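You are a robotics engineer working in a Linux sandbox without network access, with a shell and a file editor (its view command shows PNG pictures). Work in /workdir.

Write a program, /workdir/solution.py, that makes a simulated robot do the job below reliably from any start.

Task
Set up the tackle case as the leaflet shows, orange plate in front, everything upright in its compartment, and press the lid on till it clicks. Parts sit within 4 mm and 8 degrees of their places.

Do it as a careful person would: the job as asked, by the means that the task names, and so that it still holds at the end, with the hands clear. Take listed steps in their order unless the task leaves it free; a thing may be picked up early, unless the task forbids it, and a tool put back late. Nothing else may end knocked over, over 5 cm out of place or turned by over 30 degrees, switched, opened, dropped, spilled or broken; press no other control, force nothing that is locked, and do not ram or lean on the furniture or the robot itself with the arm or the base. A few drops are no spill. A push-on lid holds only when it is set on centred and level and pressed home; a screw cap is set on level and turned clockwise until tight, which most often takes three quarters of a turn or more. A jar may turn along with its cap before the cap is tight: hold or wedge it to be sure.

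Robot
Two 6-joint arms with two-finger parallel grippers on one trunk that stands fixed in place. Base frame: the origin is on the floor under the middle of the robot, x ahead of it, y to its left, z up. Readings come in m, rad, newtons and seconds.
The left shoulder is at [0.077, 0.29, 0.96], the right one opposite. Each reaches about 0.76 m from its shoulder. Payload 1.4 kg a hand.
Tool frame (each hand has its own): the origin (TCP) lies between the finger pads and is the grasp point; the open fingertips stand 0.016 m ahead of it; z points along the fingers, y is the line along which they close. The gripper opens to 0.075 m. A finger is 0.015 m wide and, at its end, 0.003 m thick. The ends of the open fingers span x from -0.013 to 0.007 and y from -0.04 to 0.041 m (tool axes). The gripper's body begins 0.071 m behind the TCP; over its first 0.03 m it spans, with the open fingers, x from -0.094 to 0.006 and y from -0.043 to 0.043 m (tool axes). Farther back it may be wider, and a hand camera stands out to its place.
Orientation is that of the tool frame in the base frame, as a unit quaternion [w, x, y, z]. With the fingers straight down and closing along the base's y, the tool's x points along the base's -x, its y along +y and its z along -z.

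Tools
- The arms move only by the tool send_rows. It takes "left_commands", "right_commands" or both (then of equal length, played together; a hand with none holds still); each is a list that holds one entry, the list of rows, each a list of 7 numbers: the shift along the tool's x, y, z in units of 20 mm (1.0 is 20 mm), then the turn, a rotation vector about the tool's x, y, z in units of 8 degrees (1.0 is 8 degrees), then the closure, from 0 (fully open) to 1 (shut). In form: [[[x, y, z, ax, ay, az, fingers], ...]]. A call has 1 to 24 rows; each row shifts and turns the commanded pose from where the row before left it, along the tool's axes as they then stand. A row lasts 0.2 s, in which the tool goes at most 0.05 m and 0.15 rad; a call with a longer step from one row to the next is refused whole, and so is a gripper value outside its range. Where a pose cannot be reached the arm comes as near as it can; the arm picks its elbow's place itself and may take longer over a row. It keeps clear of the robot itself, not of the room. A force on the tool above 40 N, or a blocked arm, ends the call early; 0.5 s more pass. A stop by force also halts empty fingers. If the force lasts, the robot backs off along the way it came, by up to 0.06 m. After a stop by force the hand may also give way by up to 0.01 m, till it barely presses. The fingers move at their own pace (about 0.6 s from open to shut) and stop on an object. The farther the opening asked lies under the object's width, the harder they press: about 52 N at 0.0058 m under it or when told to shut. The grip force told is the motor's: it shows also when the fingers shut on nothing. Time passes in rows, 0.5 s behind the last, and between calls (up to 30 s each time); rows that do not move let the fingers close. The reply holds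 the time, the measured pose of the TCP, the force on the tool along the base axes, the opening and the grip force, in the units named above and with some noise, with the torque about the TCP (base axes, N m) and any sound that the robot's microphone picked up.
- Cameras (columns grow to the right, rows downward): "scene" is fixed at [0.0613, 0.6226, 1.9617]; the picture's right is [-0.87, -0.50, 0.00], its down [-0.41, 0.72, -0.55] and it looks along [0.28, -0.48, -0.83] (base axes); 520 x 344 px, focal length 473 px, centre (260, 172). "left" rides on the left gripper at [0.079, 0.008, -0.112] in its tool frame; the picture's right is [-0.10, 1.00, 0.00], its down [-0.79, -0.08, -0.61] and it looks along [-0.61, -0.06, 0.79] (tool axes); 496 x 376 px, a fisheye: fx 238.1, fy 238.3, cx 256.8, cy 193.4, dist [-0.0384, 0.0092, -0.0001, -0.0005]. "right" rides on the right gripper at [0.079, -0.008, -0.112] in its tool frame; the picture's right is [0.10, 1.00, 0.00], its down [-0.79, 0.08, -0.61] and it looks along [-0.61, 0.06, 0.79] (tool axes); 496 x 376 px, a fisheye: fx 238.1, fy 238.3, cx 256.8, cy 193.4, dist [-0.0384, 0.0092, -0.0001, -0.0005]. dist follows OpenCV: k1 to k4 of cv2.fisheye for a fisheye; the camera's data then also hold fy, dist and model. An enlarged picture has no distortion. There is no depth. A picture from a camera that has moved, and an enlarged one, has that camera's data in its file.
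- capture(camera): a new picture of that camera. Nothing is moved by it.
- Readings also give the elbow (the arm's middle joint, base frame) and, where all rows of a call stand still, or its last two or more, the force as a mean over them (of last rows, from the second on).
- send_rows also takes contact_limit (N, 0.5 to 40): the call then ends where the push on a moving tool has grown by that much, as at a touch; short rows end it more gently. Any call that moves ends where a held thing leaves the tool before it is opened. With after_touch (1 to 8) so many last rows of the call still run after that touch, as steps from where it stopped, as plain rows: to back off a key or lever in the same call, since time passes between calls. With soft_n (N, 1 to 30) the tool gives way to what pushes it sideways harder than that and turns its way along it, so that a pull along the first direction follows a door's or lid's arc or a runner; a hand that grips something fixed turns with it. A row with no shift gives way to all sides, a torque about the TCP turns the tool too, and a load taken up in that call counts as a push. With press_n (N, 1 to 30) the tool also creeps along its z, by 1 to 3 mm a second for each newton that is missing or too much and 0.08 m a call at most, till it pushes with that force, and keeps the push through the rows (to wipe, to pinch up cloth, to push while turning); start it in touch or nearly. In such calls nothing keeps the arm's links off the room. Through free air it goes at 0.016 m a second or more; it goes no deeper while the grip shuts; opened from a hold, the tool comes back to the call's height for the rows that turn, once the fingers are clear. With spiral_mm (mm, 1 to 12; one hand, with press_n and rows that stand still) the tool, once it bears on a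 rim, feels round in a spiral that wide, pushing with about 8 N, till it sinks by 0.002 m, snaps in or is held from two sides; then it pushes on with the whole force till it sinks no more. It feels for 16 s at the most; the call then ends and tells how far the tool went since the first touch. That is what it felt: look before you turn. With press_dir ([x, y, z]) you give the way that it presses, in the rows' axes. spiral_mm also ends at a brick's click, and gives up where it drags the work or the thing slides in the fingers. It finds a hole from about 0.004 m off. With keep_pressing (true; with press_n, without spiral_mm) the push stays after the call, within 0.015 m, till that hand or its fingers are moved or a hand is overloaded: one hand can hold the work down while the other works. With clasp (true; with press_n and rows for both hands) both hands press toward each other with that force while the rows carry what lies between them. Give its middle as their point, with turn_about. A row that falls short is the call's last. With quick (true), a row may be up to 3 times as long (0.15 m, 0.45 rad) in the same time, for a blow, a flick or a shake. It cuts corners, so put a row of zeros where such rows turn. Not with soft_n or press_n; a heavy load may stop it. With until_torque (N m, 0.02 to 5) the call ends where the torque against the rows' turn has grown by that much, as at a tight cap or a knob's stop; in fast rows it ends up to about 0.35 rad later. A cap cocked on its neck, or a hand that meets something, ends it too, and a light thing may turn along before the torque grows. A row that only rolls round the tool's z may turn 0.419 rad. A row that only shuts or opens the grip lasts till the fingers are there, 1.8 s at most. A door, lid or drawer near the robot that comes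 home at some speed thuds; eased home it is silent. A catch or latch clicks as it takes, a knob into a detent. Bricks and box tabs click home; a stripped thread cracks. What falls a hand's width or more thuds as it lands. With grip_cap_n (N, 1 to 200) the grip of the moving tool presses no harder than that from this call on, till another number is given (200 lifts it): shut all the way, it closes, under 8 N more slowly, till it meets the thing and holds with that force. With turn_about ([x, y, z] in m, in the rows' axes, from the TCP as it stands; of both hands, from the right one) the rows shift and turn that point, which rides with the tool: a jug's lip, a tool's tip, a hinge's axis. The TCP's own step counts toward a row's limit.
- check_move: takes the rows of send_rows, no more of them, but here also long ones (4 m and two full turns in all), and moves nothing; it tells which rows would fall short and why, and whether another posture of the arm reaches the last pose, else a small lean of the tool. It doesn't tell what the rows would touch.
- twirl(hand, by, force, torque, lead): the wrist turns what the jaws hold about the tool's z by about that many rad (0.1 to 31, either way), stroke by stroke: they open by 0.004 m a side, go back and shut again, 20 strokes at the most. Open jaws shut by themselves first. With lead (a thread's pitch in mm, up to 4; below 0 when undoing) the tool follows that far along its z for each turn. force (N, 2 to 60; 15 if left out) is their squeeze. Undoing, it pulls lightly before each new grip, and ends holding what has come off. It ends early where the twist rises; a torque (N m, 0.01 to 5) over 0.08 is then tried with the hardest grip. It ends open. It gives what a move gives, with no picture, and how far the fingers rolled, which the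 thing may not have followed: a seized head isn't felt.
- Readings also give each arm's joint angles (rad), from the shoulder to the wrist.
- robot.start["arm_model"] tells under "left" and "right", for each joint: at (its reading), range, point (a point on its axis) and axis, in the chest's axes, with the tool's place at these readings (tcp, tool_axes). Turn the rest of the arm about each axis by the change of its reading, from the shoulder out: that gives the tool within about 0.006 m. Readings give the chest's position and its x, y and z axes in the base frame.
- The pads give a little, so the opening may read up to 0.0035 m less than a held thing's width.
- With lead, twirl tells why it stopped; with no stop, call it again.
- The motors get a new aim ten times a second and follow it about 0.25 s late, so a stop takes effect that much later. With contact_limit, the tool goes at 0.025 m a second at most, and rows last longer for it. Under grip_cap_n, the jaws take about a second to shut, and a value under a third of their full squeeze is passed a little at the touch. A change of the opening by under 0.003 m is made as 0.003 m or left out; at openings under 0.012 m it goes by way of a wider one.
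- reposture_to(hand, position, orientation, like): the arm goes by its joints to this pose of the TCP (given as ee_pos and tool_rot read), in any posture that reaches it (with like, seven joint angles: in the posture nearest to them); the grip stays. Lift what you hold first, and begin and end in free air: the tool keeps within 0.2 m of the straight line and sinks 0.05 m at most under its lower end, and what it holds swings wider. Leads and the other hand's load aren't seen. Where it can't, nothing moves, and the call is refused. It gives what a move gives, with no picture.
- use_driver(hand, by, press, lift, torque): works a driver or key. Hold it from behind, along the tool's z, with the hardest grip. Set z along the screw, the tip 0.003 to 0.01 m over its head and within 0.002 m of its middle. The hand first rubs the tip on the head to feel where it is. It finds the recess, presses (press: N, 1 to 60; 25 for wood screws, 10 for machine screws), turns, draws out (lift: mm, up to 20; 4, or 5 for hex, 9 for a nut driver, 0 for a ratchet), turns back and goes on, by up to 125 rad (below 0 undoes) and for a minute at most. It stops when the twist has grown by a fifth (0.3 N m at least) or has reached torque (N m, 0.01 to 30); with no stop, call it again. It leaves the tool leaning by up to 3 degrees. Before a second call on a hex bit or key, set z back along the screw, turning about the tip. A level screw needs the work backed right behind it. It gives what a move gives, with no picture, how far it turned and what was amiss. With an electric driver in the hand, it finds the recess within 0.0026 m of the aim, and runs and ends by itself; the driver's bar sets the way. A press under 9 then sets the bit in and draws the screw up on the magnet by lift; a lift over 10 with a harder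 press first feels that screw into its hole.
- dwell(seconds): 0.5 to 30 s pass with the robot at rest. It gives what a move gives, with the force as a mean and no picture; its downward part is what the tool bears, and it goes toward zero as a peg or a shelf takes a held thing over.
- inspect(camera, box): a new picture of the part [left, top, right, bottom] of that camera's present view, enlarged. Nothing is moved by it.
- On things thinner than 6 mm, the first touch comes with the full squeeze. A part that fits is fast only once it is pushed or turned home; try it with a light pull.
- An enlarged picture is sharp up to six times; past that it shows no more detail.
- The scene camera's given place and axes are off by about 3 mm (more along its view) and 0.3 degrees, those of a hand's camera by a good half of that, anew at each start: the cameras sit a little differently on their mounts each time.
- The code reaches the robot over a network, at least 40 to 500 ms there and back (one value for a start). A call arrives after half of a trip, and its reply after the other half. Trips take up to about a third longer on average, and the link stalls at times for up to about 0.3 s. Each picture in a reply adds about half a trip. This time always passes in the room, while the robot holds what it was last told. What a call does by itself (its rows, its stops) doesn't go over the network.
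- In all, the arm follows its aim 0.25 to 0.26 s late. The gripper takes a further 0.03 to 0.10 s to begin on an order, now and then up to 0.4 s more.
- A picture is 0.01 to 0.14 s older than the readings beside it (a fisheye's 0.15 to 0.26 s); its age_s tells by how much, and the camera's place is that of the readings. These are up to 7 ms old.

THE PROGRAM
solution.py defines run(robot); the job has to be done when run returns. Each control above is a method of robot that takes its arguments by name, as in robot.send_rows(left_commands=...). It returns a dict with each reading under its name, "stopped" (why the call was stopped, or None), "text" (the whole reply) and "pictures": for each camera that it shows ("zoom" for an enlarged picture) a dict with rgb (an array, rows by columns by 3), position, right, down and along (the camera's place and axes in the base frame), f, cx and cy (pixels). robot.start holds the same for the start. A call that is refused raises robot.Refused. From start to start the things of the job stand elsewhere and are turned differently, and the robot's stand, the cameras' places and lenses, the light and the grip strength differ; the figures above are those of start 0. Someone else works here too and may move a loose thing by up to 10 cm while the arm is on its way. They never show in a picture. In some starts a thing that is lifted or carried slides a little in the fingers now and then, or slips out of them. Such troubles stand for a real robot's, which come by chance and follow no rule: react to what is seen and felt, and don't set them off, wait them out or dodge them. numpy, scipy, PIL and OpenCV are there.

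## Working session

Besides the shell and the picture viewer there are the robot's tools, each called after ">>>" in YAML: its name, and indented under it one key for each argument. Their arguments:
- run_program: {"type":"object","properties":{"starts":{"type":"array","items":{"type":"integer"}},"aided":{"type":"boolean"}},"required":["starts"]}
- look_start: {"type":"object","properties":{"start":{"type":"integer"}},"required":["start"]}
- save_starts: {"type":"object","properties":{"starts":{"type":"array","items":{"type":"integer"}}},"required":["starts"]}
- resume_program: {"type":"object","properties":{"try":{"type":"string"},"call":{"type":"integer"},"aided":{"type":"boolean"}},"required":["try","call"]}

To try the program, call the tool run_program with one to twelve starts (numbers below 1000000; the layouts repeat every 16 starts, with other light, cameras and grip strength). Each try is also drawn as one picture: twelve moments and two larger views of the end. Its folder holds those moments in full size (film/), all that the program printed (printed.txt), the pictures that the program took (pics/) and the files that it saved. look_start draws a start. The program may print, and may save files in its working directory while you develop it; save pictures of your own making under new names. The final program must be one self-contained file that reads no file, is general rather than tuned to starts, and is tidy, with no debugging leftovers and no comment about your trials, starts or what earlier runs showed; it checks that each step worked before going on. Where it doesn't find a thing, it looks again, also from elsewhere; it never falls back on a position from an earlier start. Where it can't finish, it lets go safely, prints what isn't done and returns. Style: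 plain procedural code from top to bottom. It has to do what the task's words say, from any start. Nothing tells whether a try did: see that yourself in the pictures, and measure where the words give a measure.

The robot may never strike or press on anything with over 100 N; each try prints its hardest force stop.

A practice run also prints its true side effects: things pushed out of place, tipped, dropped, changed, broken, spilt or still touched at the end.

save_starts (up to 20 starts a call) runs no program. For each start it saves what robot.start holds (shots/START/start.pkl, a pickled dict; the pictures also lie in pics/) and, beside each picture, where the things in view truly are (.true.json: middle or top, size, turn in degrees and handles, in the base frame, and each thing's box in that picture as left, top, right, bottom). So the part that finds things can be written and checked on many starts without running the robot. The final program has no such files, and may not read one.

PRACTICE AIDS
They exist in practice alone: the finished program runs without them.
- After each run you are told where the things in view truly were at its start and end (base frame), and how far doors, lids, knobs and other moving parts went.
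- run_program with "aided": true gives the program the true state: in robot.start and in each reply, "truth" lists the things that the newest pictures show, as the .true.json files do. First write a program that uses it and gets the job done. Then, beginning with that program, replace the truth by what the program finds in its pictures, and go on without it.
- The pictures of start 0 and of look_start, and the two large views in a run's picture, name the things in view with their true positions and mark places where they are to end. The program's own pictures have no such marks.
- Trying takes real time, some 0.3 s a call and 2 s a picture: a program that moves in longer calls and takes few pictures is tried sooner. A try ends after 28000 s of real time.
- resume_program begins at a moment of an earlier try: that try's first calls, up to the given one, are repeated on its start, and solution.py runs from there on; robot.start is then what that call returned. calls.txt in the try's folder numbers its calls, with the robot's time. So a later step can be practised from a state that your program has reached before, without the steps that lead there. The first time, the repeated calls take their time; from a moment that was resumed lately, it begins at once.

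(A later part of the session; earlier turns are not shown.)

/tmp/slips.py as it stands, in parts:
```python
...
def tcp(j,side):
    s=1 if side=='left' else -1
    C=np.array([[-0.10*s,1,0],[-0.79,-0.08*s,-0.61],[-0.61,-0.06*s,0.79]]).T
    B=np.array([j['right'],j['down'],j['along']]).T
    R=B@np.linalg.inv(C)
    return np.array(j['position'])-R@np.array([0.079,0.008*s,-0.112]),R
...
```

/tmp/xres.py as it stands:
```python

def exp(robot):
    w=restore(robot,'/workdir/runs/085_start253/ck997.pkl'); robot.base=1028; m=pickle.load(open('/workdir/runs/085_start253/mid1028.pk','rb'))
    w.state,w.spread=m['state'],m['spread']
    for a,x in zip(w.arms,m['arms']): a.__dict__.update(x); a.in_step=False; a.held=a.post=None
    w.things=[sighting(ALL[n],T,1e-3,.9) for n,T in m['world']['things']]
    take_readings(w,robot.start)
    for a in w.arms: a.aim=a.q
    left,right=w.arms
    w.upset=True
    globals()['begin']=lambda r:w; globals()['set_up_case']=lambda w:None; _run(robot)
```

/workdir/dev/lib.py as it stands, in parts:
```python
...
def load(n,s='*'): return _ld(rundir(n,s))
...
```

View /tmp/s290.png

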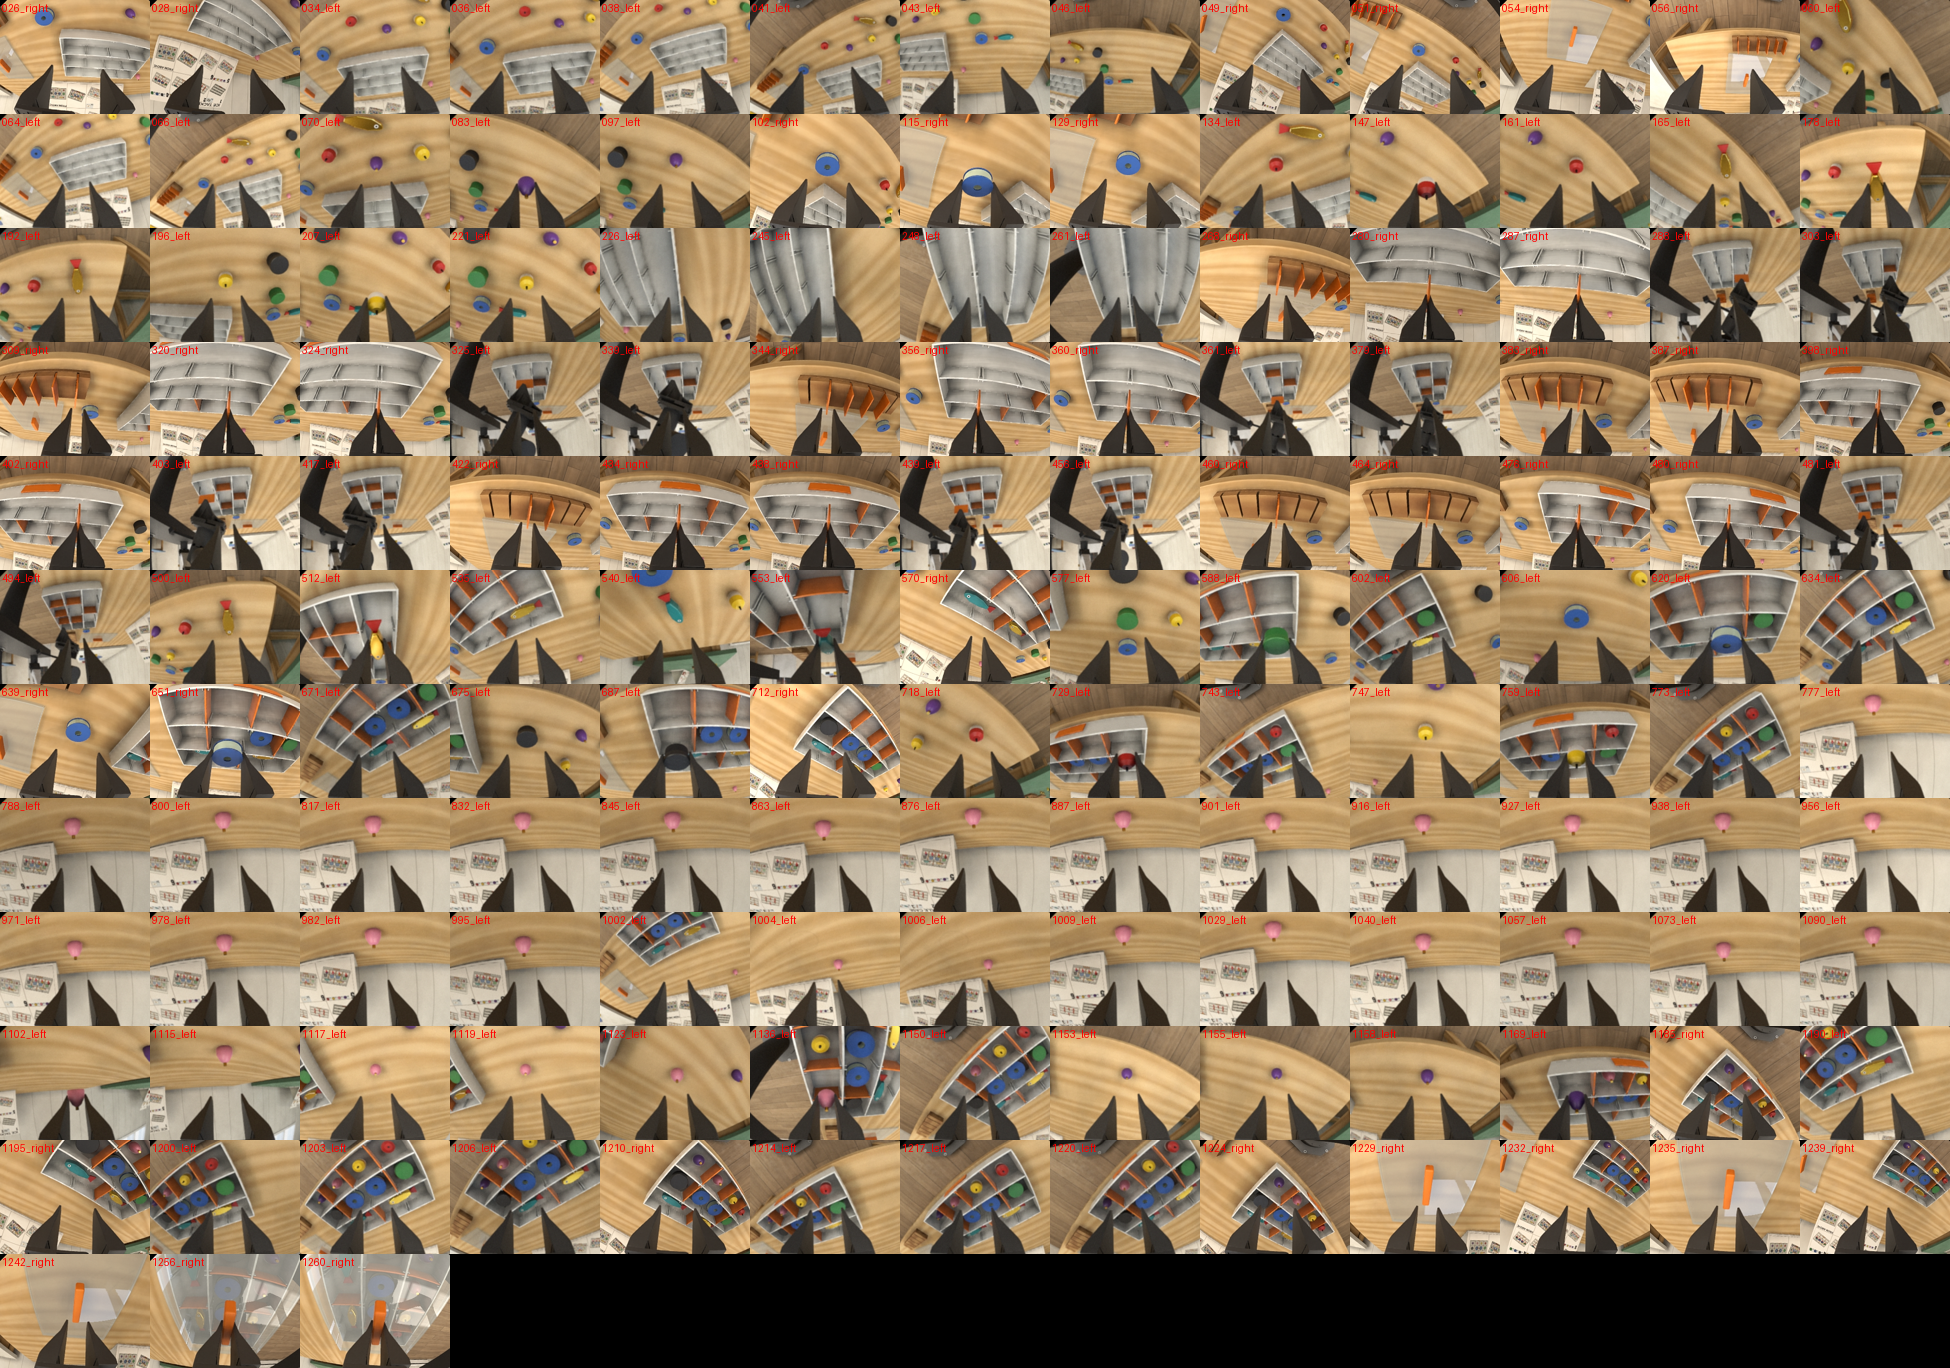

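```bash
cd /workdir; sed -n '/^def still_there/,/^def check_grip/p' solution.py; sed -n '/^def take(/,/^def lay(/p' solution.py; sed -n '/^def descend/,/^def step_back/p' solution.py; sed -n '/^def inch/,/^def get_in_step/p' solution.py; sed -n '/^def strain/,/^def lays/p' solution.py
```

```text
def still_there(w, arm, thing):
    """Measures a thing from close by; forgets it if it is not there. After several attempts, it may have fallen."""
    T = measure(w, arm, thing.sort.parts, thing.pose, leeway(thing.sort, thing.pose, 0.004))
    if T is None:
        forget(w, thing)
        w.upset |= w.restless > 0.8
        return False
    thing.pose, thing.doubt = T, 0.0
    return True


# ---------------------------------------------------------------- taking and laying

def gripped(w, arm, sort):
    """Whether the fingers stand as far apart as that sort of thing is wide. A grip off its middle would not last."""
    over = 0.0006
    if sort is LID or (sort.rightings and sort.upright is not DIVIDERS):
        over = 0.004 if sort.upright.name in WAISTS else 0.01
    under = 0.003 + 0.0005 * w.restless if sort.upright is sort else 1
    return max(sort.thinnest, 2 * sort.half[1] - under) < arm.width < 2 * sort.half[1] + over


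def check_grip(w, arm):
def take(w, plan):
    """Picks a thing up, unless a closer look shows it elsewhere than planned. In the case, a wall may hide a thing
    that has been measured before. Tells whether it is held."""
    arm, thing, planned = plan.arm, plan.thing, plan.thing.pose
    giver, handed = other(w, arm), planned[2, 3] > 0.1
    if giver.post is not None and norm(gap(giver.post, planned)[:2]) < 0.25 and not handed:
        giver.post = None
    visit(w, arm, hovering(planned @ plan.approach))
    set_opening(w, arm, plan.width)
    look(w, arm)
    top = thing.sort.height - thing.sort.grip_height + 0.012
    for heights in ((top + 0.012, top + 0.006), (top, 0.4 * top, 0)):
        there = still_there(w, arm, thing) or (in_case(w, planned) and thing.doubt == 0)
        if not there or thing.sort is not plan.sort or apart(thing.pose, planned, 0.007, 0.12):
            return False
        descend(w, arm, thing.pose @ plan.approach, *heights)

    def miss():
        return offset(inv(thing.pose @ plan.approach) @ tool_pose(w, arm))

    for _ in range(3):
        if 0.003 < norm(miss()[:3]) < 0.008:
            descend(w, arm, thing.pose @ plan.approach, 0.005, 0)
    if norm(miss()[:3]) > (0.015 if in_case(w, planned) and not thing.sort.upright.symmetry else 0.005):
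        return False
    lies_flat = thing.sort.height < 0.005
    if lies_flat:
        inch(w, arm, raised(thing.pose @ plan.approach, -0.005), free=False)
    squeeze(w, arm, 50 if thing.sort in (DIVIDERS, LID) else 10 if lies_flat else 20)
    if not gripped(w, arm, thing.sort):
        let_go(w, arm, plan.width)
        return False
    if handed:
        let_go(w, giver, FULL_OPENING)
    forget(w, thing)
    hold = plan.hold @ nudge(miss() * [1, 0, 1, 0, 1, 0])
    arm.held = SimpleNamespace(sort=thing.sort, pose=inv(hold), home=thing.pose)
    try:
        rise(w, arm)
    except Unfinished:
        glide(w, arm, thing.pose @ plan.hold, pace=0.01, free=False)
        let_go(w, arm, plan.width)
        return False
    if thing.sort is LID:
        arm.post = raised(drawn_in(arm, above(arm, thing.pose @ plan.hold), 0.45), 0.02)
        travel(w, arm, arm.post)
    return True


def lay(w, arm, goal):
def descend(w, arm, T, *heights):
    """Comes down over a tool pose by way of those heights, mending its aim at each."""
    for height in heights:
        far = norm(gap(tool_pose(w, arm), raised(T, height))[:3]) > 0.025
        if not (glide(w, arm, raised(T, height), pace=0.012) if far else inch(w, arm, raised(T, height))):
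            break


def step_back(w, arm):
def inch(w, arm, T, slack=0.0004, pace=0.006, free=True, **options):
    """A short move to a true pose. A joint that would gain less than slack stays at rest, held by its friction."""
    need = joints_for(w, arm, T, arm.way) - arm.q
    J = slopes(lambda q: gap(forward(arm, q), forward(arm, arm.q)) * np.repeat([1, 0.06], 3), arm.q)[1]
    chosen = grid(*[[0, 1]] * 6)
    steps = np.linalg.pinv(J * chosen[:, None]) @ J @ need * chosen
    step = steps[np.argmin((((steps - need) @ J.T) ** 2).sum(1) + slack ** 2 * chosen.sum(1))]
    play = BACKLASH * (np.sign(step) - arm.way) * (step != 0)
    share = np.linspace(0, 1, int(norm(J[:3] @ step) / pace) + 2)[1:, None]
    return drive(w, arm, arm.q + play + share * step, free, **options)


def get_in_step(w, arm):
def strain(w, arm, T):
    """How hard tool poses are for an arm: 0 at ease, infinite out of reach."""
    q = joints_for(w, arm, T)
    room = np.minimum(q - JOINT_LOW, JOINT_HIGH - q)
    cost = (np.maximum(1 - room / [0.2, 0.2, 0.42, 0.15, 0.25, 0.2], 0) ** 2) @ [3, 3, 6, 3, 3, 3]
    off_trunk = norm(apply(T, UNDERSIDE[-1:])[..., 0, :2], axis=-1) > 0.205
    return np.where((room.min(-1) > 0.02) & off_trunk, cost + 0.3 * q[..., 4] ** 2, np.inf)


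def crowding(T, width, prisms):
    """How tight it is for the hand at tool poses T with that opening: 0 with room, infinite where it hits."""
    fingers, body = apply(T, finger_points(width)), apply(T, body_points())
    lowest = np.minimum(fingers[..., 2].min(-1), body[..., 2].min(-1))
    room = np.min([clearance(fingers, prisms), clearance(body, prisms) - 0.005, 4 * lowest - 0.004], 0)
    return np.where(room > 0.0005, 4 * np.maximum(1 - room / 0.007, 0) ** 2, np.inf)


def awkwardness(w, arm, T, width, prisms):
    """The cost of coming straight down to tool poses T."""
    cost = np.maximum(strain(w, arm, T), strain(w, arm, hovering(T)))
    cost[cost < np.inf] += crowding(T[cost < np.inf], width, prisms)
    return cost


# ---------------------------------------------------------------- grasps

PAD = pose([0, 0, -0.008])


def grips(sort):
    """Poses of the tool in a thing's frame, and what each costs."""
    leans = np.r_[-42:61:4] if sort.rightings else np.r_[-20:41:10, 15, 25, 35, 45:61:3]
    shifts = {"divider": [0], "lid": [0, -0.015, -0.028]}.get(sort.name, [0] if sort.rightings else [0, -0.006, -0.011])
    rises = [0, 0.004] if sort.height > 0.02 else [0]
    yaw, lean, shift, rise = grid([0, 180] if sort.symmetry or sort.rightings else [0], leans, shifts, rises).T
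    keep = (lean > 44) | ((shift == 0) & (rise == 0))
    yaw, lean, shift, rise = yaw[keep], lean[keep], shift[keep], rise[keep]
    forth = 0.004 * sort.name.endswith("lure")
    poses = (flat(forth, 0, yaw * DEG) @ flat(shift, 0, 0, sort.grip_height + rise)
             @ pose([0, 0, 0], attitude(0, lean * DEG)) @ PAD)
    return poses, ((lean - 15) / 25) ** 2 - 300 * shift + 200 * rise


def slants(sort, penned):
    """Turns of the tool about a thing that stands, which shutting the fingers undoes, and what each costs.
    A round part may be gripped any way round; in the case, a tipped finger may pry it from a wall."""
    pried = penned and not sort.upright.symmetry
    if not sort.symmetry:
        twists, tips = np.arange(0, 360, 15), [0]
    elif sort.rightings:
        twists, tips = [0, -12, 12] if sort.upright.symmetry else np.arange(-90, 90, 15), [0]
    else:
        twists, tips = {"divider": ([0], [0]), "lid": ([0, -8, 8], np.r_[-32:33:8])}.get(
            sort.name, (np.r_[-45:46:15], [0, -10, 10]))
    twist, tip = grid(twists, [0, -11, 11] if pried else tips).T
    pivot = pose([0, 0, sort.grip_height - 0.008])
    tipping = flat(0, -0.00065 * tip * pried, 0, 0.00015 * np.abs(tip)) @ pivot @ pose([0, 0, 0], about(0, tip * DEG))
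    return (flat(0, 0, twist * DEG) @ tipping @ inv(pivot),
            (twist / 15) ** 2 * (sort.symmetry > 0) + np.abs(tip) * (4 if pried else 1 / 6))


def opening_for(sort, gap_each_side, twist=0.0):
    if sort.upright.symmetry:
        across = (2 * sort.half[1] + 0.022 * abs(np.sin(twist))) / abs(np.cos(twist))
    else:
        across = round(2 * norm(sort.half * [np.sin(twist), np.cos(twist)]), 4)
    return min(across + 2 * gap_each_side, FULL_OPENING)


def taking_costs(w, arm, thing, prisms):
    """Tool poses, openings and costs for taking a thing, by slant and grip. Beside a part in the case
    only the fingertips need room: the tapered fingers then ease it away from the wall."""
    sort, penned = thing.sort, in_case(w, thing.pose) and thing.sort is not LID
    (turns, turn_cost), (holds, hold_cost) = slants(sort, penned), grips(sort)
    poses = thing.pose @ turns[:, None] @ holds
    spare, short = np.interp(w.restless, [1, 3], [0.008, 0.003]), 0
    if penned:
        spare, short = (0.002 if sort.half[1] > 0.015 else 0.003), 0.009
    widths = np.array([opening_for(sort, spare, heading(turn)) for turn in turns])
    costs = np.zeros(poses.shape[:2])
    for width in set(widths):
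        some = raised(poses[widths == width], short)
        between = apply(some, grid([-0.005, 0.006], np.linspace(-width, width, 25) / 2, [0.016]))
        alone = clearance(between, prisms) > 0
        costs[widths == width] = np.where(alone, awkwardness(w, arm, some, width, prisms), np.inf)
    return poses, widths, costs + turn_cost[:, None] + hold_cost


def lays(sort):
```

```bash
cd /workdir; sed -n 725,790p runs/090_start290/calls.txt | tr '\n' ';'; echo; ls runs | grep -E "start(2|18|34|50|66|82|98|114|130|146|162|178|194|210|226|242|258|274|290)$"; ls dev; cat dev/mk.sh; cat dev/res.py | head -40
```

```text
725 1122.8 s capture;726 1123.0 s inspect;727 1125.2 s send_rows;728 1126.1 s send_rows;729 1126.2 s inspect;730 1127.7 s send_rows;731 1129.3 s send_rows;732 1130.8 s send_rows;733 1135.2 s send_rows;734 1136.8 s send_rows;735 1137.8 s send_rows;736 1137.8 s capture;737 1138.0 s inspect;738 1139.8 s send_rows;739 1141.0 s send_rows;740 1141.0 s inspect;741 1142.6 s send_rows;742 1144.2 s send_rows;743 1145.8 s send_rows;744 1150.3 s send_rows;745 1152.0 s send_rows;746 1153.0 s send_rows;747 1153.1 s capture;748 1153.2 s inspect;749 1155.2 s send_rows;750 1156.4 s send_rows;751 1156.5 s inspect;752 1157.7 s send_rows;753 1159.4 s send_rows;754 1160.8 s send_rows;755 1161.8 s send_rows;756 1162.7 s send_rows;757 1163.7 s send_rows;758 1164.6 s send_rows;759 1165.6 s send_rows;760 1166.8 s send_rows;761 1171.0 s send_rows;762 1172.4 s send_rows;763 1173.6 s send_rows;764 1173.6 s capture;765 1173.8 s inspect;766 1175.6 s send_rows;767 1176.8 s send_rows;768 1176.9 s inspect;769 1178.5 s send_rows;770 1180.1 s send_rows;771 1181.6 s send_rows;772 1182.6 s send_rows;773 1183.8 s send_rows;774 1184.7 s send_rows;775 1185.9 s send_rows;776 1190.3 s send_rows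;777 1191.6 s send_rows;778 1192.7 s send_rows;779 1192.8 s capture;780 1192.9 s inspect;781 1194.7 s send_rows;782 1195.7 s send_rows;783 1195.7 s inspect;784 1197.4 s send_rows;785 1199.0 s send_rows;786 1200.6 s send_rows;787 1201.6 s send_rows;788 1202.7 s send_rows;789 1206.8 s send_rows;790 1208.2 s send_rows;
014_start34
018_start2
019_start2
025_start2
026_start2
027_start2
029_start2
030_start2
034_start50
035_start50
036_start66
037_start66
047_start130
059_start146
070_start162
071_start178
073_start194
074_start194
075_start210
083_start226
084_start242
088_start258
089_start274
090_start290
a1.py
a2.py
a3.py
base.py
cam.py
d1.py
dry.py
ds.py
e2.py
e3.py
e4.py
e5.py
e6.py
ed.py
ev.py
f1.py
f2.py
f3.py
f4.py
f5.py
f6.py
f7.py
fin.py
final.py
final_candidate.py
fit1.py
fit2.py
fit3.py
fit4.py
fp.py
fq.py
fs.py
fs2.py
g1.py
g2.py
g3.py
hooks.py
k1.py
k2.py
kin.pkl
kin.py
lag.npy
last.py
lay.py
lib.py
m0.py
m1.py
map.py
mid.py
mk.sh
mont.py
n.sh
p1.py
p2.py
p3.py
p4.py
poses0.pkl
q1.py
q10.py
q11.py
q12.py
q13.py
q14.py
q15.py
q16.py
q2.py
q20.py
q21.py
q22.py
q23.py
q24.py
q3.py
q30.py
q31.py
q4.py
q40.py
q41.py
q42.py
q43.py
q44.py
q45.py
q46.py
q47.py
q48.py
q49.py
q5.py
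q50.py
q51.py
q52.py
q53.py
q6.py
q7.py
q8.py
q9.py
r1.py
repo.pkl
res.py
sh2.py
show.py
since.npy
sum.sh
t.py
t2.py
tm.py
x1.py
x2.py
x3.py
x4.py
x5.py
x6.py
x7.py
x8.py
x9.py
x_div.py
x_drag.py
x_drop.py
x_fake.py
x_forget.py
x_inj.py
x_inj2.py
x_lid.py
x_nofloor.py
x_one.py
x_sab.py
x_topple.py
#!/bin/sh
cd /workdir; cat src/[a-z]_*.py dev/hooks.py "$@" > solution.py; python3 -c "import ast;ast.parse(open('solution.py').read())"
# res.py run:start:call ... [+xfile] -> solution.py that resumes from whichever of these checkpoints matches
import sys,os; from lib import *
out=[]; X=[a[1:] for a in sys.argv[1:] if a[0]=='+']
for a in sys.argv[1:]:
    if a[0]=='+': continue
    n,s,c=a.split(':'); d=rundir(n,s); f=f'{d}/ck{c}.key'
    if not os.path.exists(f):
        log=pickle.load(open(d+'/log.pkl','rb'))[1]; r=[e[2] for e in log[:int(c)] if 'left_joint angles' in e[2]][-1]
        open(f,'w').write(repr([r['time']/300]+list(r['left_joint angles'])+list(r['right_joint angles'])))
    out.append((f'{d}/ck{c}.pkl',eval(open(f).read())))
open('/tmp/xres.py','w').write(f'''
CKS={out!r}
def resumed(robot):
    r=robot.start; k=np.r_[r['time']/300,r['left_joint angles'],r['right_joint angles']]
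    w=restore(robot,min(CKS,key=lambda c:norm(k-c[1]))[0])
    for name,value in vars(FRESH()).items(): vars(w).setdefault(name,value)
    return w
def FRESH(): return SimpleNamespace(upset=False)
def exp(robot):
    w=resumed(robot); globals()['begin']=lambda r:w; globals()['set_up_case']=lambda w:None; _run(robot)
''')
os.system('/workdir/dev/mk.sh /tmp/xres.py '+' '.join(X))
```

```bash
cd /workdir; cat dev/hooks.py | head -120; for d in 071_start178 075_start210 083_start226 084_start242 088_start258 089_start274; do echo == $d; ls runs/$d | tr '\n' ' '; echo; wc -l < runs/$d/calls.txt; done
```

```text
# ================= dev hooks
import pickle, time, traceback
np.set_printoptions(precision=3,suppress=True,linewidth=220)
class Tap:
    def __init__(s,robot): s.r=robot; s.start=robot.start; s.Refused=robot.Refused; s.log=[]; s.w=None; s.truth=robot.start.get('truth'); s.npic=0
    def __getattr__(s,name):
        def f(**k):
            t0=time.time(); r=getattr(s.r,name)(**k); r2=dict(r); r2['wall']=(t0,time.time())
            if r.get('pictures'):
                s.npic+=1; r2['pictures']={c:{**p,'rgb':cv2.imencode('.png',p['rgb'])[1]} for c,p in r['pictures'].items()}
            if 'truth' in r: s.truth=r['truth']
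            if r.get('stopped'): note('STOP',r['stopped'])
            for l in r.get('text','').split('\n'):
                if any(x in l for x in('sound','click','thud','hear')): note('TEXT',l)
            w=s.w
            if w is not None and r.get('pictures'): r2['world']=pickle.dumps(dict(things=[(t.sort.name,t.pose) for t in w.things],filled=[p.filled for p in w.places],held=[a.held and (a.held.sort.name,a.held.pose) for a in w.arms]))
            s.log.append((name,k,r2,None if w is None else dict(state=w.state.copy(),**({'spread':w.spread.copy()} if r.get('pictures') else {}),arms=[{k:getattr(a,k) for k in('q','aim','way','width','cast','closure')} for a in w.arms]))); return r
        return f
    def save(s): pickle.dump((s.start,s.log),open('log.pkl','wb'))
def at(p,yaw=0,lean=0,tip=0): return pose(p,attitude(yaw*DEG,lean*DEG,tip*DEG))
_begin=begin
def begin(robot):
    w=_begin(robot); robot.w=w; return w
_run=globals().get('run')
def run(robot):
    t=TAP[0]=Tap(robot)
    try: (globals().get('exp') or _run)(t)
    except Exception: print(traceback.format_exc()[-1500:])
    finally: t.save(); open('notes.txt','w').write('\n'.join(NOTES))
def tru(robot,name): return [t for t in robot.truth if name in t['name']]
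def rel(w,arm,T):
    "thing pose in case frame, mm/deg"
    o=offset(inv(case_pose(w))@T); return np.r_[o[:3]*1000,o[3:]/DEG].round(1)
def quick_cal(w,arms):
    w.state[CASE_STATE]=[.55,-.05,0]
    for a in w.arms: get_in_step(w,a); glide(w,a,at([.30,.42*a.side,.24],10*a.side,12))
    for a in arms:
        s=a.side; glide(w,a,at([.46,.08*s,.25],-25*s,17)); balance(w,a); vs=[snap(w,a)]; ok=[spot_case(w,vs[0])]
        for yaw,lean,h,dx,dy in((-50*s,22,.17,-.06,.05),(15*s,25,.16,-.08,0),(-20*s,40,.2,0,.04)):
            P=w.state[CASE_STATE]; glide(w,a,at([min(P[0]+dx,.48 if lean<30 else .56),np.clip(P[1]*s+dy,0,1)*s,h],yaw,lean)); vs.append(snap(w,a)); ok.append(track_case(w,vs[-1]))
        seat_camera(w,a,vs); print('cal',ok,w.state[CASE_STATE])
        if a is not arms[-1]: glide(w,a,at([.30,.42*s,.24],10*s,12))
def last(robot): return robot.log[-1][2]
NOTES=[]; TAP=[None]
def note(*a):
    NOTES.append(f"{len(TAP[0].log) if TAP[0] else 0} "+' '.join(np.array2string(x,precision=3 if np.abs(x).max()<1.0 else 1,suppress_small=True) if isinstance(x,np.ndarray) else f'{x:.4g}' if isinstance(x,float) else str(x) for x in a))

import io
ALL={s.name:s for s in [*KINDS.values(),*FALLEN,CROSSWISE_DIVIDER,*WAISTS.values()]}
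ALL.update({k.split(',')[0].replace('85','90').replace('84','90').replace('116','105'):v for k,v in list(ALL.items())})
class _P(pickle.Pickler):
    def persistent_id(s,o):
        if isinstance(o,Tap): return 'robot'
        if isinstance(o,SimpleNamespace) and ALL.get(getattr(o,'name',None)) is o: return o.name
def checkpoint(w):
    n=len(TAP[0].log)+TAP[0].__dict__.get('base',0); _P(open(f'ck{n}.pkl','wb')).dump(w); note('CK',n)
def restore(robot,path):
    u=type('U',(pickle.Unpickler,),{'persistent_load':lambda s,k: robot if k=='robot' else ALL[k]})
    w=robot.w=u(open(path,'rb')).load(); robot.base=int(path.split('ck')[-1][:-4]); robot.start0=True; return w

def true_case(truth):
    c=[t for t in truth if 'case' in t['name']]
    if not c: return None
    T=flat(*c[0]['centre'][:2],(c[0]['yaw']+90)*DEG)@pose([.0015,0,0]); P=np.array([p.pose[:2,3] for p in leaflet()[:6]])
    D=np.array([t['centre'][:2] for t in truth if t['name']=='divider' and t['centre'][2]<.764]).reshape(-1,2)
    if len(D)>2:
        L=apply(inv(T),np.c_[D,0*D[:,0]])[:,:2]; k=norm(L[:,None]-P,axis=2).argmin(1); P=P[k]
        A=np.zeros((len(D),2,3)); A[:,0,0]=A[:,1,1]=1; A[:,0,2]=-P[:,1]; A[:,1,2]=P[:,0]; A=A.reshape(-1,3)
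        x=np.linalg.solve(A.T@A+np.diag([1,1,.005]),A.T@(L-P).ravel()); T=T@flat(*x)
    return T
def true_miss(target,truth=None):
    truth=truth or TAP[0].truth; C=truth and true_case(truth)
    if C is None: return None
    G=C@target.pose; t=min((t for t in truth if target.sort.name.split()[-1] in t['name']),key=lambda t:norm(t['centre'][:2]-G[:2,3]),default=None)
    if t is None: return None
    o=offset(inv(G)@flat(*t['centre'][:2],t['yaw']*DEG)); return np.r_[o[:2]*1000,o[5]/DEG*(target.sort.symmetry>0),t['tilt']].round(1)
== 071_start178
calls.txt ck224.pkl ck267.pkl ck301.pkl ck335.pkl ck380.pkl ck414.pkl ck447.pkl ck478.pkl ck512.pkl ck553.pkl ck590.pkl ck622.pkl ck653.pkl ck687.pkl ck716.pkl ck792.pkl ck824.pkl ck856.pkl film film.png log.pkl notes.txt pics printed.txt solution.py 
858
== 075_start210
calls.txt ck235.pkl ck278.pkl ck315.pkl ck351.pkl ck394.pkl ck430.pkl ck467.pkl ck499.pkl ck588.pkl ck617.pkl ck646.pkl ck679.pkl ck710.pkl ck741.pkl ck772.pkl ck833.pkl ck869.pkl ck904.pkl film film.png log.pkl notes.txt pics printed.txt solution.py 
906
== 083_start226
calls.txt ck219.pkl ck257.pkl ck292.pkl ck326.pkl ck369.pkl ck403.pkl ck440.pkl ck471.pkl ck505.pkl ck534.pkl ck563.pkl ck595.pkl ck638.pkl ck668.pkl ck697.pkl ck774.pkl ck806.pkl ck837.pkl film film.png log.pkl notes.txt pics printed.txt solution.py 
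839
== 084_start242
calls.txt ck224.pkl ck263.pkl ck298.pkl ck332.pkl ck369.pkl ck403.pkl ck443.pkl ck473.pkl ck505.pkl ck534.pkl ck567.pkl ck604.pkl ck647.pkl ck678.pkl ck707.pkl ck766.pkl ck798.pkl ck831.pkl film film.png log.pkl notes.txt pics printed.txt solution.py 
833
== 088_start258
calls.txt ck247.pkl ck292.pkl ck326.pkl ck370.pkl ck413.pkl ck447.pkl ck490.pkl ck529.pkl ck563.pkl ck596.pkl ck635.pkl ck667.pkl ck702.pkl ck736.pkl ck770.pkl ck843.pkl ck878.pkl ck943.pkl film film.png log.pkl notes.txt pics printed.txt solution.py 
945
== 089_start274
calls.txt ck1003.pkl ck245.pkl ck285.pkl ck319.pkl ck363.pkl ck406.pkl ck440.pkl ck483.pkl ck519.pkl ck555.pkl ck588.pkl ck627.pkl ck659.pkl ck694.pkl ck728.pkl ck769.pkl ck867.pkl ck935.pkl film film.png log.pkl notes.txt pics printed.txt solution.py 
1005
```

```bash
cd /workdir; cat > /tmp/a.py <<'E'
exec(open('/tmp/slips.py').read().split('hits=[]')[0])
fs=sorted([f for f in glob.glob('runs/090_start290/pics/*.json')],key=lambda f:int(os.path.basename(f).split('_')[0]))
for f in fs:
    n=int(os.path.basename(f).split('_')[0])
    if 770<n<1125:
        p,R=tcp(json.load(open(f)),'left'); print(os.path.basename(f)[:-5],np.round(p,4),np.round(R[:,2],2),np.round(R[:,1],2), round(float(np.hypot(p[0]-.06,p[1]-.3)),3))
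E
python3 /tmp/a.py; sed -n '/^def transfers/,/^def free_spots/p' solution.py;  sed -n '/^def set_aside/,/^def clear_access/p' solution.py; sed -n '/^def drive/,/^def glide/p' solution.py; sed -n '/^def send(/,/^def drive/p' solution.py
```

```text
773_left [0.3695 0.0978 0.8612] [ 0.1  -0.13 -0.99] [ 0.54  0.83 -0.05] 0.37
774_zoom [0.3696 0.098  0.8614] [ 0.1  -0.13 -0.99] [ 0.54  0.83 -0.05] 0.37
777_left [0.7747 0.2511 0.8434] [ 0.86 -0.03 -0.51] [ 0.02  0.99 -0.01] 0.716
778_zoom [0.7746 0.2511 0.8432] [ 0.86 -0.03 -0.51] [ 0.02  0.99 -0.01] 0.716
781_zoom [0.769  0.2526 0.8078] [ 0.85 -0.03 -0.53] [ 0.02  0.99 -0.02] 0.711
788_left [0.7734 0.2515 0.8411] [ 0.86 -0.03 -0.5 ] [ 0.02  0.99 -0.02] 0.715
789_zoom [0.7736 0.252  0.8416] [ 0.87 -0.03 -0.5 ] [ 0.02  0.99 -0.02] 0.715
792_zoom [0.7729 0.2514 0.8138] [ 0.86 -0.03 -0.52] [ 0.02  0.99 -0.02] 0.715
800_left [0.7702 0.2517 0.8402] [ 0.86 -0.03 -0.51] [ 0.03  0.99 -0.02] 0.712
801_zoom [0.7703 0.2518 0.8402] [ 0.86 -0.03 -0.51] [ 0.03  0.99 -0.02] 0.712
804_zoom [0.768  0.2522 0.8038] [ 0.85 -0.03 -0.53] [ 0.02  0.99 -0.02] 0.71
817_left [0.7729 0.2507 0.8389] [ 0.87 -0.03 -0.5 ] [ 0.02  0.99 -0.02] 0.715
818_zoom [0.7732 0.2506 0.8402] [ 0.87 -0.03 -0.5 ] [ 0.02  0.99 -0.02] 0.715
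821_zoom [0.7736 0.2524 0.8116] [ 0.86 -0.03 -0.52] [ 0.02  0.99 -0.02] 0.715
832_left [0.7723 0.2499 0.8368] [ 0.86 -0.03 -0.51] [ 0.02  0.99 -0.02] 0.714
833_zoom [0.7723 0.2499 0.837 ] [ 0.86 -0.03 -0.51] [ 0.02  0.99 -0.02] 0.714
836_zoom [0.7697 0.2528 0.8129] [ 0.86 -0.03 -0.52] [ 0.02  0.99 -0.01] 0.711
845_left [0.7724 0.2523 0.8388] [ 0.86 -0.03 -0.51] [ 0.03  0.99 -0.02] 0.714
846_zoom [0.7724 0.2523 0.8388] [ 0.86 -0.03 -0.51] [ 0.03  0.99 -0.02] 0.714
850_zoom [0.7705 0.2499 0.8133] [ 0.86 -0.03 -0.51] [ 0.02  0.99 -0.02] 0.712
863_left [0.7631 0.2505 0.8292] [ 0.85 -0.03 -0.52] [ 0.03  0.99 -0.02] 0.705
864_zoom [0.7631 0.2505 0.8292] [ 0.85 -0.03 -0.52] [ 0.03  0.99 -0.02] 0.705
867_zoom [0.761  0.2492 0.8046] [ 0.85 -0.03 -0.53] [ 0.03  0.99 -0.02] 0.703
876_left [0.7723 0.2511 0.8478] [ 0.87 -0.03 -0.49] [ 0.02  0.99 -0.02] 0.714
877_zoom [0.7724 0.251  0.8479] [ 0.87 -0.03 -0.49] [ 0.02  0.99 -0.02] 0.714
880_zoom [0.7689 0.2527 0.8107] [ 0.86 -0.03 -0.52] [ 0.02  0.99 -0.02] 0.71
887_left [0.7726 0.2506 0.8401] [ 0.87 -0.03 -0.5 ] [ 0.02  0.99 -0.02] 0.714
888_zoom [0.7726 0.2506 0.8401] [ 0.87 -0.03 -0.5 ] [ 0.02  0.99 -0.02] 0.714
891_zoom [0.7675 0.2515 0.8029] [ 0.85 -0.03 -0.52] [ 0.02  0.99 -0.02] 0.709
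901_left [0.7717 0.2508 0.8375] [ 0.86 -0.03 -0.51] [ 0.02  0.99 -0.03] 0.713
902_zoom [0.7715 0.2505 0.8371] [ 0.86 -0.03 -0.51] [ 0.02  0.99 -0.03] 0.713
905_zoom [0.7682 0.2506 0.8078] [ 0.86 -0.03 -0.52] [ 0.03  0.99 -0.02] 0.71
916_left [0.7699 0.2523 0.8357] [ 0.86 -0.03 -0.51] [ 0.02  0.99 -0.02] 0.712
917_zoom [0.7699 0.2523 0.8357] [ 0.86 -0.03 -0.51] [ 0.02  0.99 -0.02] 0.712
920_zoom [0.7663 0.2543 0.8018] [ 0.85 -0.03 -0.53] [ 0.03  0.99 -0.02] 0.708
927_left [0.7698 0.2531 0.835 ] [ 0.86 -0.03 -0.52] [ 0.02  0.99 -0.02] 0.711
928_zoom [0.7698 0.2531 0.835 ] [ 0.86 -0.03 -0.52] [ 0.02  0.99 -0.02] 0.711
931_zoom [0.7668 0.2496 0.8037] [ 0.85 -0.03 -0.53] [ 0.03  0.99 -0.02] 0.709
938_left [0.7704 0.2511 0.8381] [ 0.86 -0.03 -0.51] [ 0.03  0.99 -0.02] 0.712
939_zoom [0.7704 0.2511 0.8381] [ 0.86 -0.03 -0.51] [ 0.03  0.99 -0.02] 0.712
942_zoom [0.7676 0.2503 0.8094] [ 0.85 -0.03 -0.52] [ 0.02  0.99 -0.02] 0.709
956_left [0.7731 0.2511 0.8411] [ 0.87 -0.03 -0.5 ] [ 0.03  0.99 -0.02] 0.715
957_zoom [0.7731 0.2511 0.8413] [ 0.87 -0.03 -0.5 ] [ 0.03  0.99 -0.02] 0.715
960_zoom [0.769  0.2506 0.8077] [ 0.86 -0.03 -0.52] [ 0.02  0.99 -0.02] 0.711
971_left [0.7589 0.2498 0.8345] [ 0.83 -0.04 -0.56] [ 0.03  0.99 -0.03] 0.701
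972_zoom [0.7589 0.2497 0.8347] [ 0.83 -0.04 -0.56] [ 0.03  0.99 -0.03] 0.701
975_zoom [0.7648 0.2483 0.8102] [ 0.82 -0.04 -0.57] [ 0.03  0.99 -0.02] 0.707
978_left [0.7676 0.2488 0.831 ] [ 0.86 -0.04 -0.52] [ 0.03  0.99 -0.02] 0.709
979_zoom [0.7677 0.2488 0.8312] [ 0.86 -0.04 -0.52] [ 0.03  0.99 -0.02] 0.71
982_left [0.7722 0.2521 0.8423] [ 0.86 -0.03 -0.51] [ 0.03  0.99 -0.02] 0.714
983_zoom [0.7727 0.2523 0.8439] [ 0.87 -0.03 -0.5 ] [ 0.03  0.99 -0.02] 0.714
986_zoom [0.7734 0.2495 0.8111] [ 0.85 -0.03 -0.53] [ 0.02  0.99 -0.02] 0.715
995_left [0.7663 0.2509 0.8329] [ 0.86 -0.03 -0.51] [ 0.02  0.99 -0.02] 0.708
996_zoom [0.7667 0.2495 0.8342] [ 0.86 -0.03 -0.51] [ 0.02  0.99 -0.02] 0.708
999_zoom [0.7687 0.2506 0.8125] [ 0.86 -0.03 -0.52] [ 0.03  0.99 -0.02] 0.71
1002_left [0.4657 0.0779 0.9908] [ 0.26 -0.17 -0.95] [ 0.42  0.9  -0.05] 0.463
1004_left [0.6637 0.2579 0.8575] [ 0.57 -0.22 -0.79] [ 0.33  0.94 -0.02] 0.605
1005_zoom [0.6637 0.2579 0.8575] [ 0.57 -0.22 -0.79] [ 0.33  0.94 -0.02] 0.605
1006_left [0.6637 0.258  0.8575] [ 0.57 -0.22 -0.79] [ 0.33  0.94 -0.02] 0.605
1009_left [0.7706 0.2498 0.841 ] [ 0.86 -0.04 -0.51] [ 0.03  0.99 -0.02] 0.712
1010_zoom [0.7704 0.2491 0.8407] [ 0.86 -0.04 -0.51] [ 0.03  0.99 -0.02] 0.712
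1014_zoom [0.7667 0.2512 0.8033] [ 0.85 -0.03 -0.53] [ 0.02  0.99 -0.01] 0.708
1029_left [0.7733 0.25   0.8461] [ 0.87 -0.04 -0.5 ] [ 0.03  0.99 -0.03] 0.715
1030_zoom [0.7733 0.25   0.8462] [ 0.87 -0.04 -0.5 ] [ 0.03  0.99 -0.03] 0.715
1033_zoom [0.7673 0.25   0.8054] [ 0.85 -0.03 -0.53] [ 0.02  0.99 -0.02] 0.709
1040_left [0.7621 0.2494 0.8305] [ 0.85 -0.03 -0.52] [ 0.03  0.99 -0.02] 0.704
1041_zoom [0.7621 0.2495 0.8305] [ 0.85 -0.03 -0.52] [ 0.03  0.99 -0.02] 0.704
1044_zoom [0.76   0.2492 0.8028] [ 0.85 -0.04 -0.53] [ 0.03  0.99 -0.02] 0.702
1057_left [0.7721 0.2489 0.844 ] [ 0.87 -0.03 -0.5 ] [ 0.02  0.99 -0.02] 0.714
1058_zoom [0.7722 0.2491 0.8443] [ 0.87 -0.03 -0.5 ] [ 0.02  0.99 -0.02] 0.714
1061_zoom [0.7702 0.2522 0.8037] [ 0.85 -0.02 -0.54] [ 0.02  0.99 -0.01] 0.712
1073_left [0.755  0.2518 0.8221] [ 0.82 -0.03 -0.58] [ 0.02  0.99 -0.02] 0.697
1074_zoom [0.755  0.2518 0.8221] [ 0.82 -0.03 -0.58] [ 0.02  0.99 -0.02] 0.697
1077_zoom [0.7567 0.248  0.7999] [ 0.82 -0.04 -0.57] [ 0.03  0.99 -0.02] 0.699
1090_left [0.7701 0.2515 0.839 ] [ 0.86 -0.03 -0.51] [ 0.02  0.99 -0.02] 0.712
1091_zoom [0.7701 0.2515 0.839 ] [ 0.86 -0.03 -0.51] [ 0.02  0.99 -0.02] 0.712
1094_zoom [0.7666 0.2536 0.8042] [ 0.85 -0.03 -0.53] [ 0.02  0.99 -0.01] 0.708
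1102_left [0.4752 0.3349 0.8235] [ 0.74  0.4  -0.54] [-0.48  0.87 -0.02] 0.417
1104_zoom [0.4771 0.3343 0.8223] [ 0.74  0.39 -0.55] [-0.48  0.87 -0.02] 0.418
1115_left [0.4828 0.3336 0.8275] [ 0.76  0.4  -0.52] [-0.48  0.87 -0.04] 0.424
1117_left [0.4872 0.3402 0.8505] [ 0.17 -0.06 -0.99] [ 0.16  0.98 -0.03] 0.429
1118_zoom [0.4872 0.3402 0.8505] [ 0.17 -0.06 -0.99] [ 0.16  0.98 -0.03] 0.429
1119_left [0.4873 0.3402 0.8505] [ 0.17 -0.06 -0.99] [ 0.16  0.98 -0.03] 0.429
1123_left [0.4854 0.3367 0.82  ] [ 0.21  0.15 -0.97] [-0.71  0.69 -0.05] 0.427
1124_zoom [0.4854 0.3367 0.82  ] [ 0.21  0.15 -0.97] [-0.71  0.69 -0.05] 0.427
def transfers(w, thing, goals):
    """For each goal that a thing can be brought to in one grip, the easiest way to do so."""
    prisms, holds = obstacles(w, thing), grips(thing.sort)[0]
    takings = [(arm, *taking_costs(w, arm, thing, prisms)) for arm in free_arms(w)]
    for goal in goals:
        poses, plans = laying_poses(thing.sort, goal), []
        for arm, takes, widths, taking in takings:
            taking = taking + w.restless * w.random.random(taking.shape)
            laying = laying_costs(w, arm, thing.sort, goal, prisms, taking.min(0) < np.inf)
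            grip = np.argmin(taking.min(0) + laying.min(0))
            slant, turn = taking[:, grip].argmin(), laying[:, grip].argmin()
            plans.append(SimpleNamespace(
                thing=thing, sort=thing.sort, goal=goal, arm=arm, cost=taking[slant, grip] + laying[turn, grip],
                approach=inv(thing.pose) @ takes[slant, grip], width=widths[slant], hold=holds[grip],
                turn=inv(goal) @ poses[turn, grip] @ inv(holds[grip])))
        if min(plan.cost for plan in plans) < np.inf:
            yield min(plans, key=lambda plan: plan.cost)


def free_spots(w, thing, zone):
def set_aside(w, thing, zone, onward=None):
    """Tries once to move a thing to a free spot outside a zone, from which it can go on to the onward pose."""
    plan = detour(w, thing, zone, onward)
    if thing.sort is LID and (plan is None or plan.cost > 9) and draw_in(w, thing):
        return
    if plan is not None:
        return relay(w, plan)
    if thing.sort.name in WAISTS and in_case(w, thing.pose):
        thing.sort, thing.pose = WAISTS[thing.sort.name], thing.pose @ WAIST
        return set_aside(w, thing, zone)
    if onward is not None:
        clear_access(w, thing)
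    look_closer(w, thing)


def clear_access(w, thing):
def drive(w, arm, path, free, **options):
    """Runs the joints through a path, aiming past their friction. A move in free air teaches the aims' bias."""
    aims, last, way = [], arm.q, np.zeros(6)
    for q in path:
        moves = np.abs(q - last) > 0.0005
        reverses = moves & (way * (q - last) < 0)
        arm.link = np.where(reverses, np.clip(arm.link, last - BACKLASH, last + BACKLASH), arm.link)
        way, last = np.where(moves, np.sign(q - last), way), np.where(moves, q, last)
        aims.append(q + arm.bias + way * FRICTION_LAG)
    done = send(w, arm, aims, **options)
    if done and free:
        short = np.abs(way) * np.clip(path[-1] - arm.q, -0.02, 0.02)
        arm.bias = np.clip(arm.bias + 0.22 * short, -BIAS_LIMIT, BIAS_LIMIT)
    return done


def glide(w, arm, *targets, pace=0.03, free=True, **options):
def send(w, arm, aims, rest=1, **options):
    """Commands the arm through joint aims, then rests some rows. Tells whether it ran to the end."""
    rows, T = [], forward(arm, arm.aim)
    for aim in np.clip(aims, JOINT_LOW, JOINT_HIGH):
        step = gap(forward(arm, aim), T)
        stride = np.clip(0.25 * (min(aim[2], arm.aim[2]) - arm.crook), 0.04, 0.125)
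        count = int(max(norm(step[:3]) / 0.042, norm(step[3:]) / 0.125, abs(aim[2] - arm.aim[2]) / stride)) + 1
        for U in forward(arm, np.linspace(arm.aim, aim, count + 1)[1:]):
            rows.append([*(offset(inv(T) @ U) / np.repeat([0.02, 8 * DEG], 3)), arm.closure])
            T = U
        arm.aim = aim
    rows += [[0] * 6 + [arm.closure]] * rest
    for part in np.array_split(np.array(rows, float), (len(rows) + 23) // 24):
        reply = w.robot.send_rows(**{arm.hand + "_commands": [part.tolist()]}, **options)
        take_readings(w, reply)
        w.heard += reply.get("heard") or ""
        stopped = reply["stopped"] or "out of reach" in reply["text"] or arm.q[2] < arm.crook
        if stopped:
            for each in w.arms:
                each.aim, each.in_step = each.q, False
        if arm.held and arm.width < arm.held.sort.thinnest:
            raise Slipped(arm)
        if stopped:
            return False
    return True


def drive(w, arm, path, free, **options):
```

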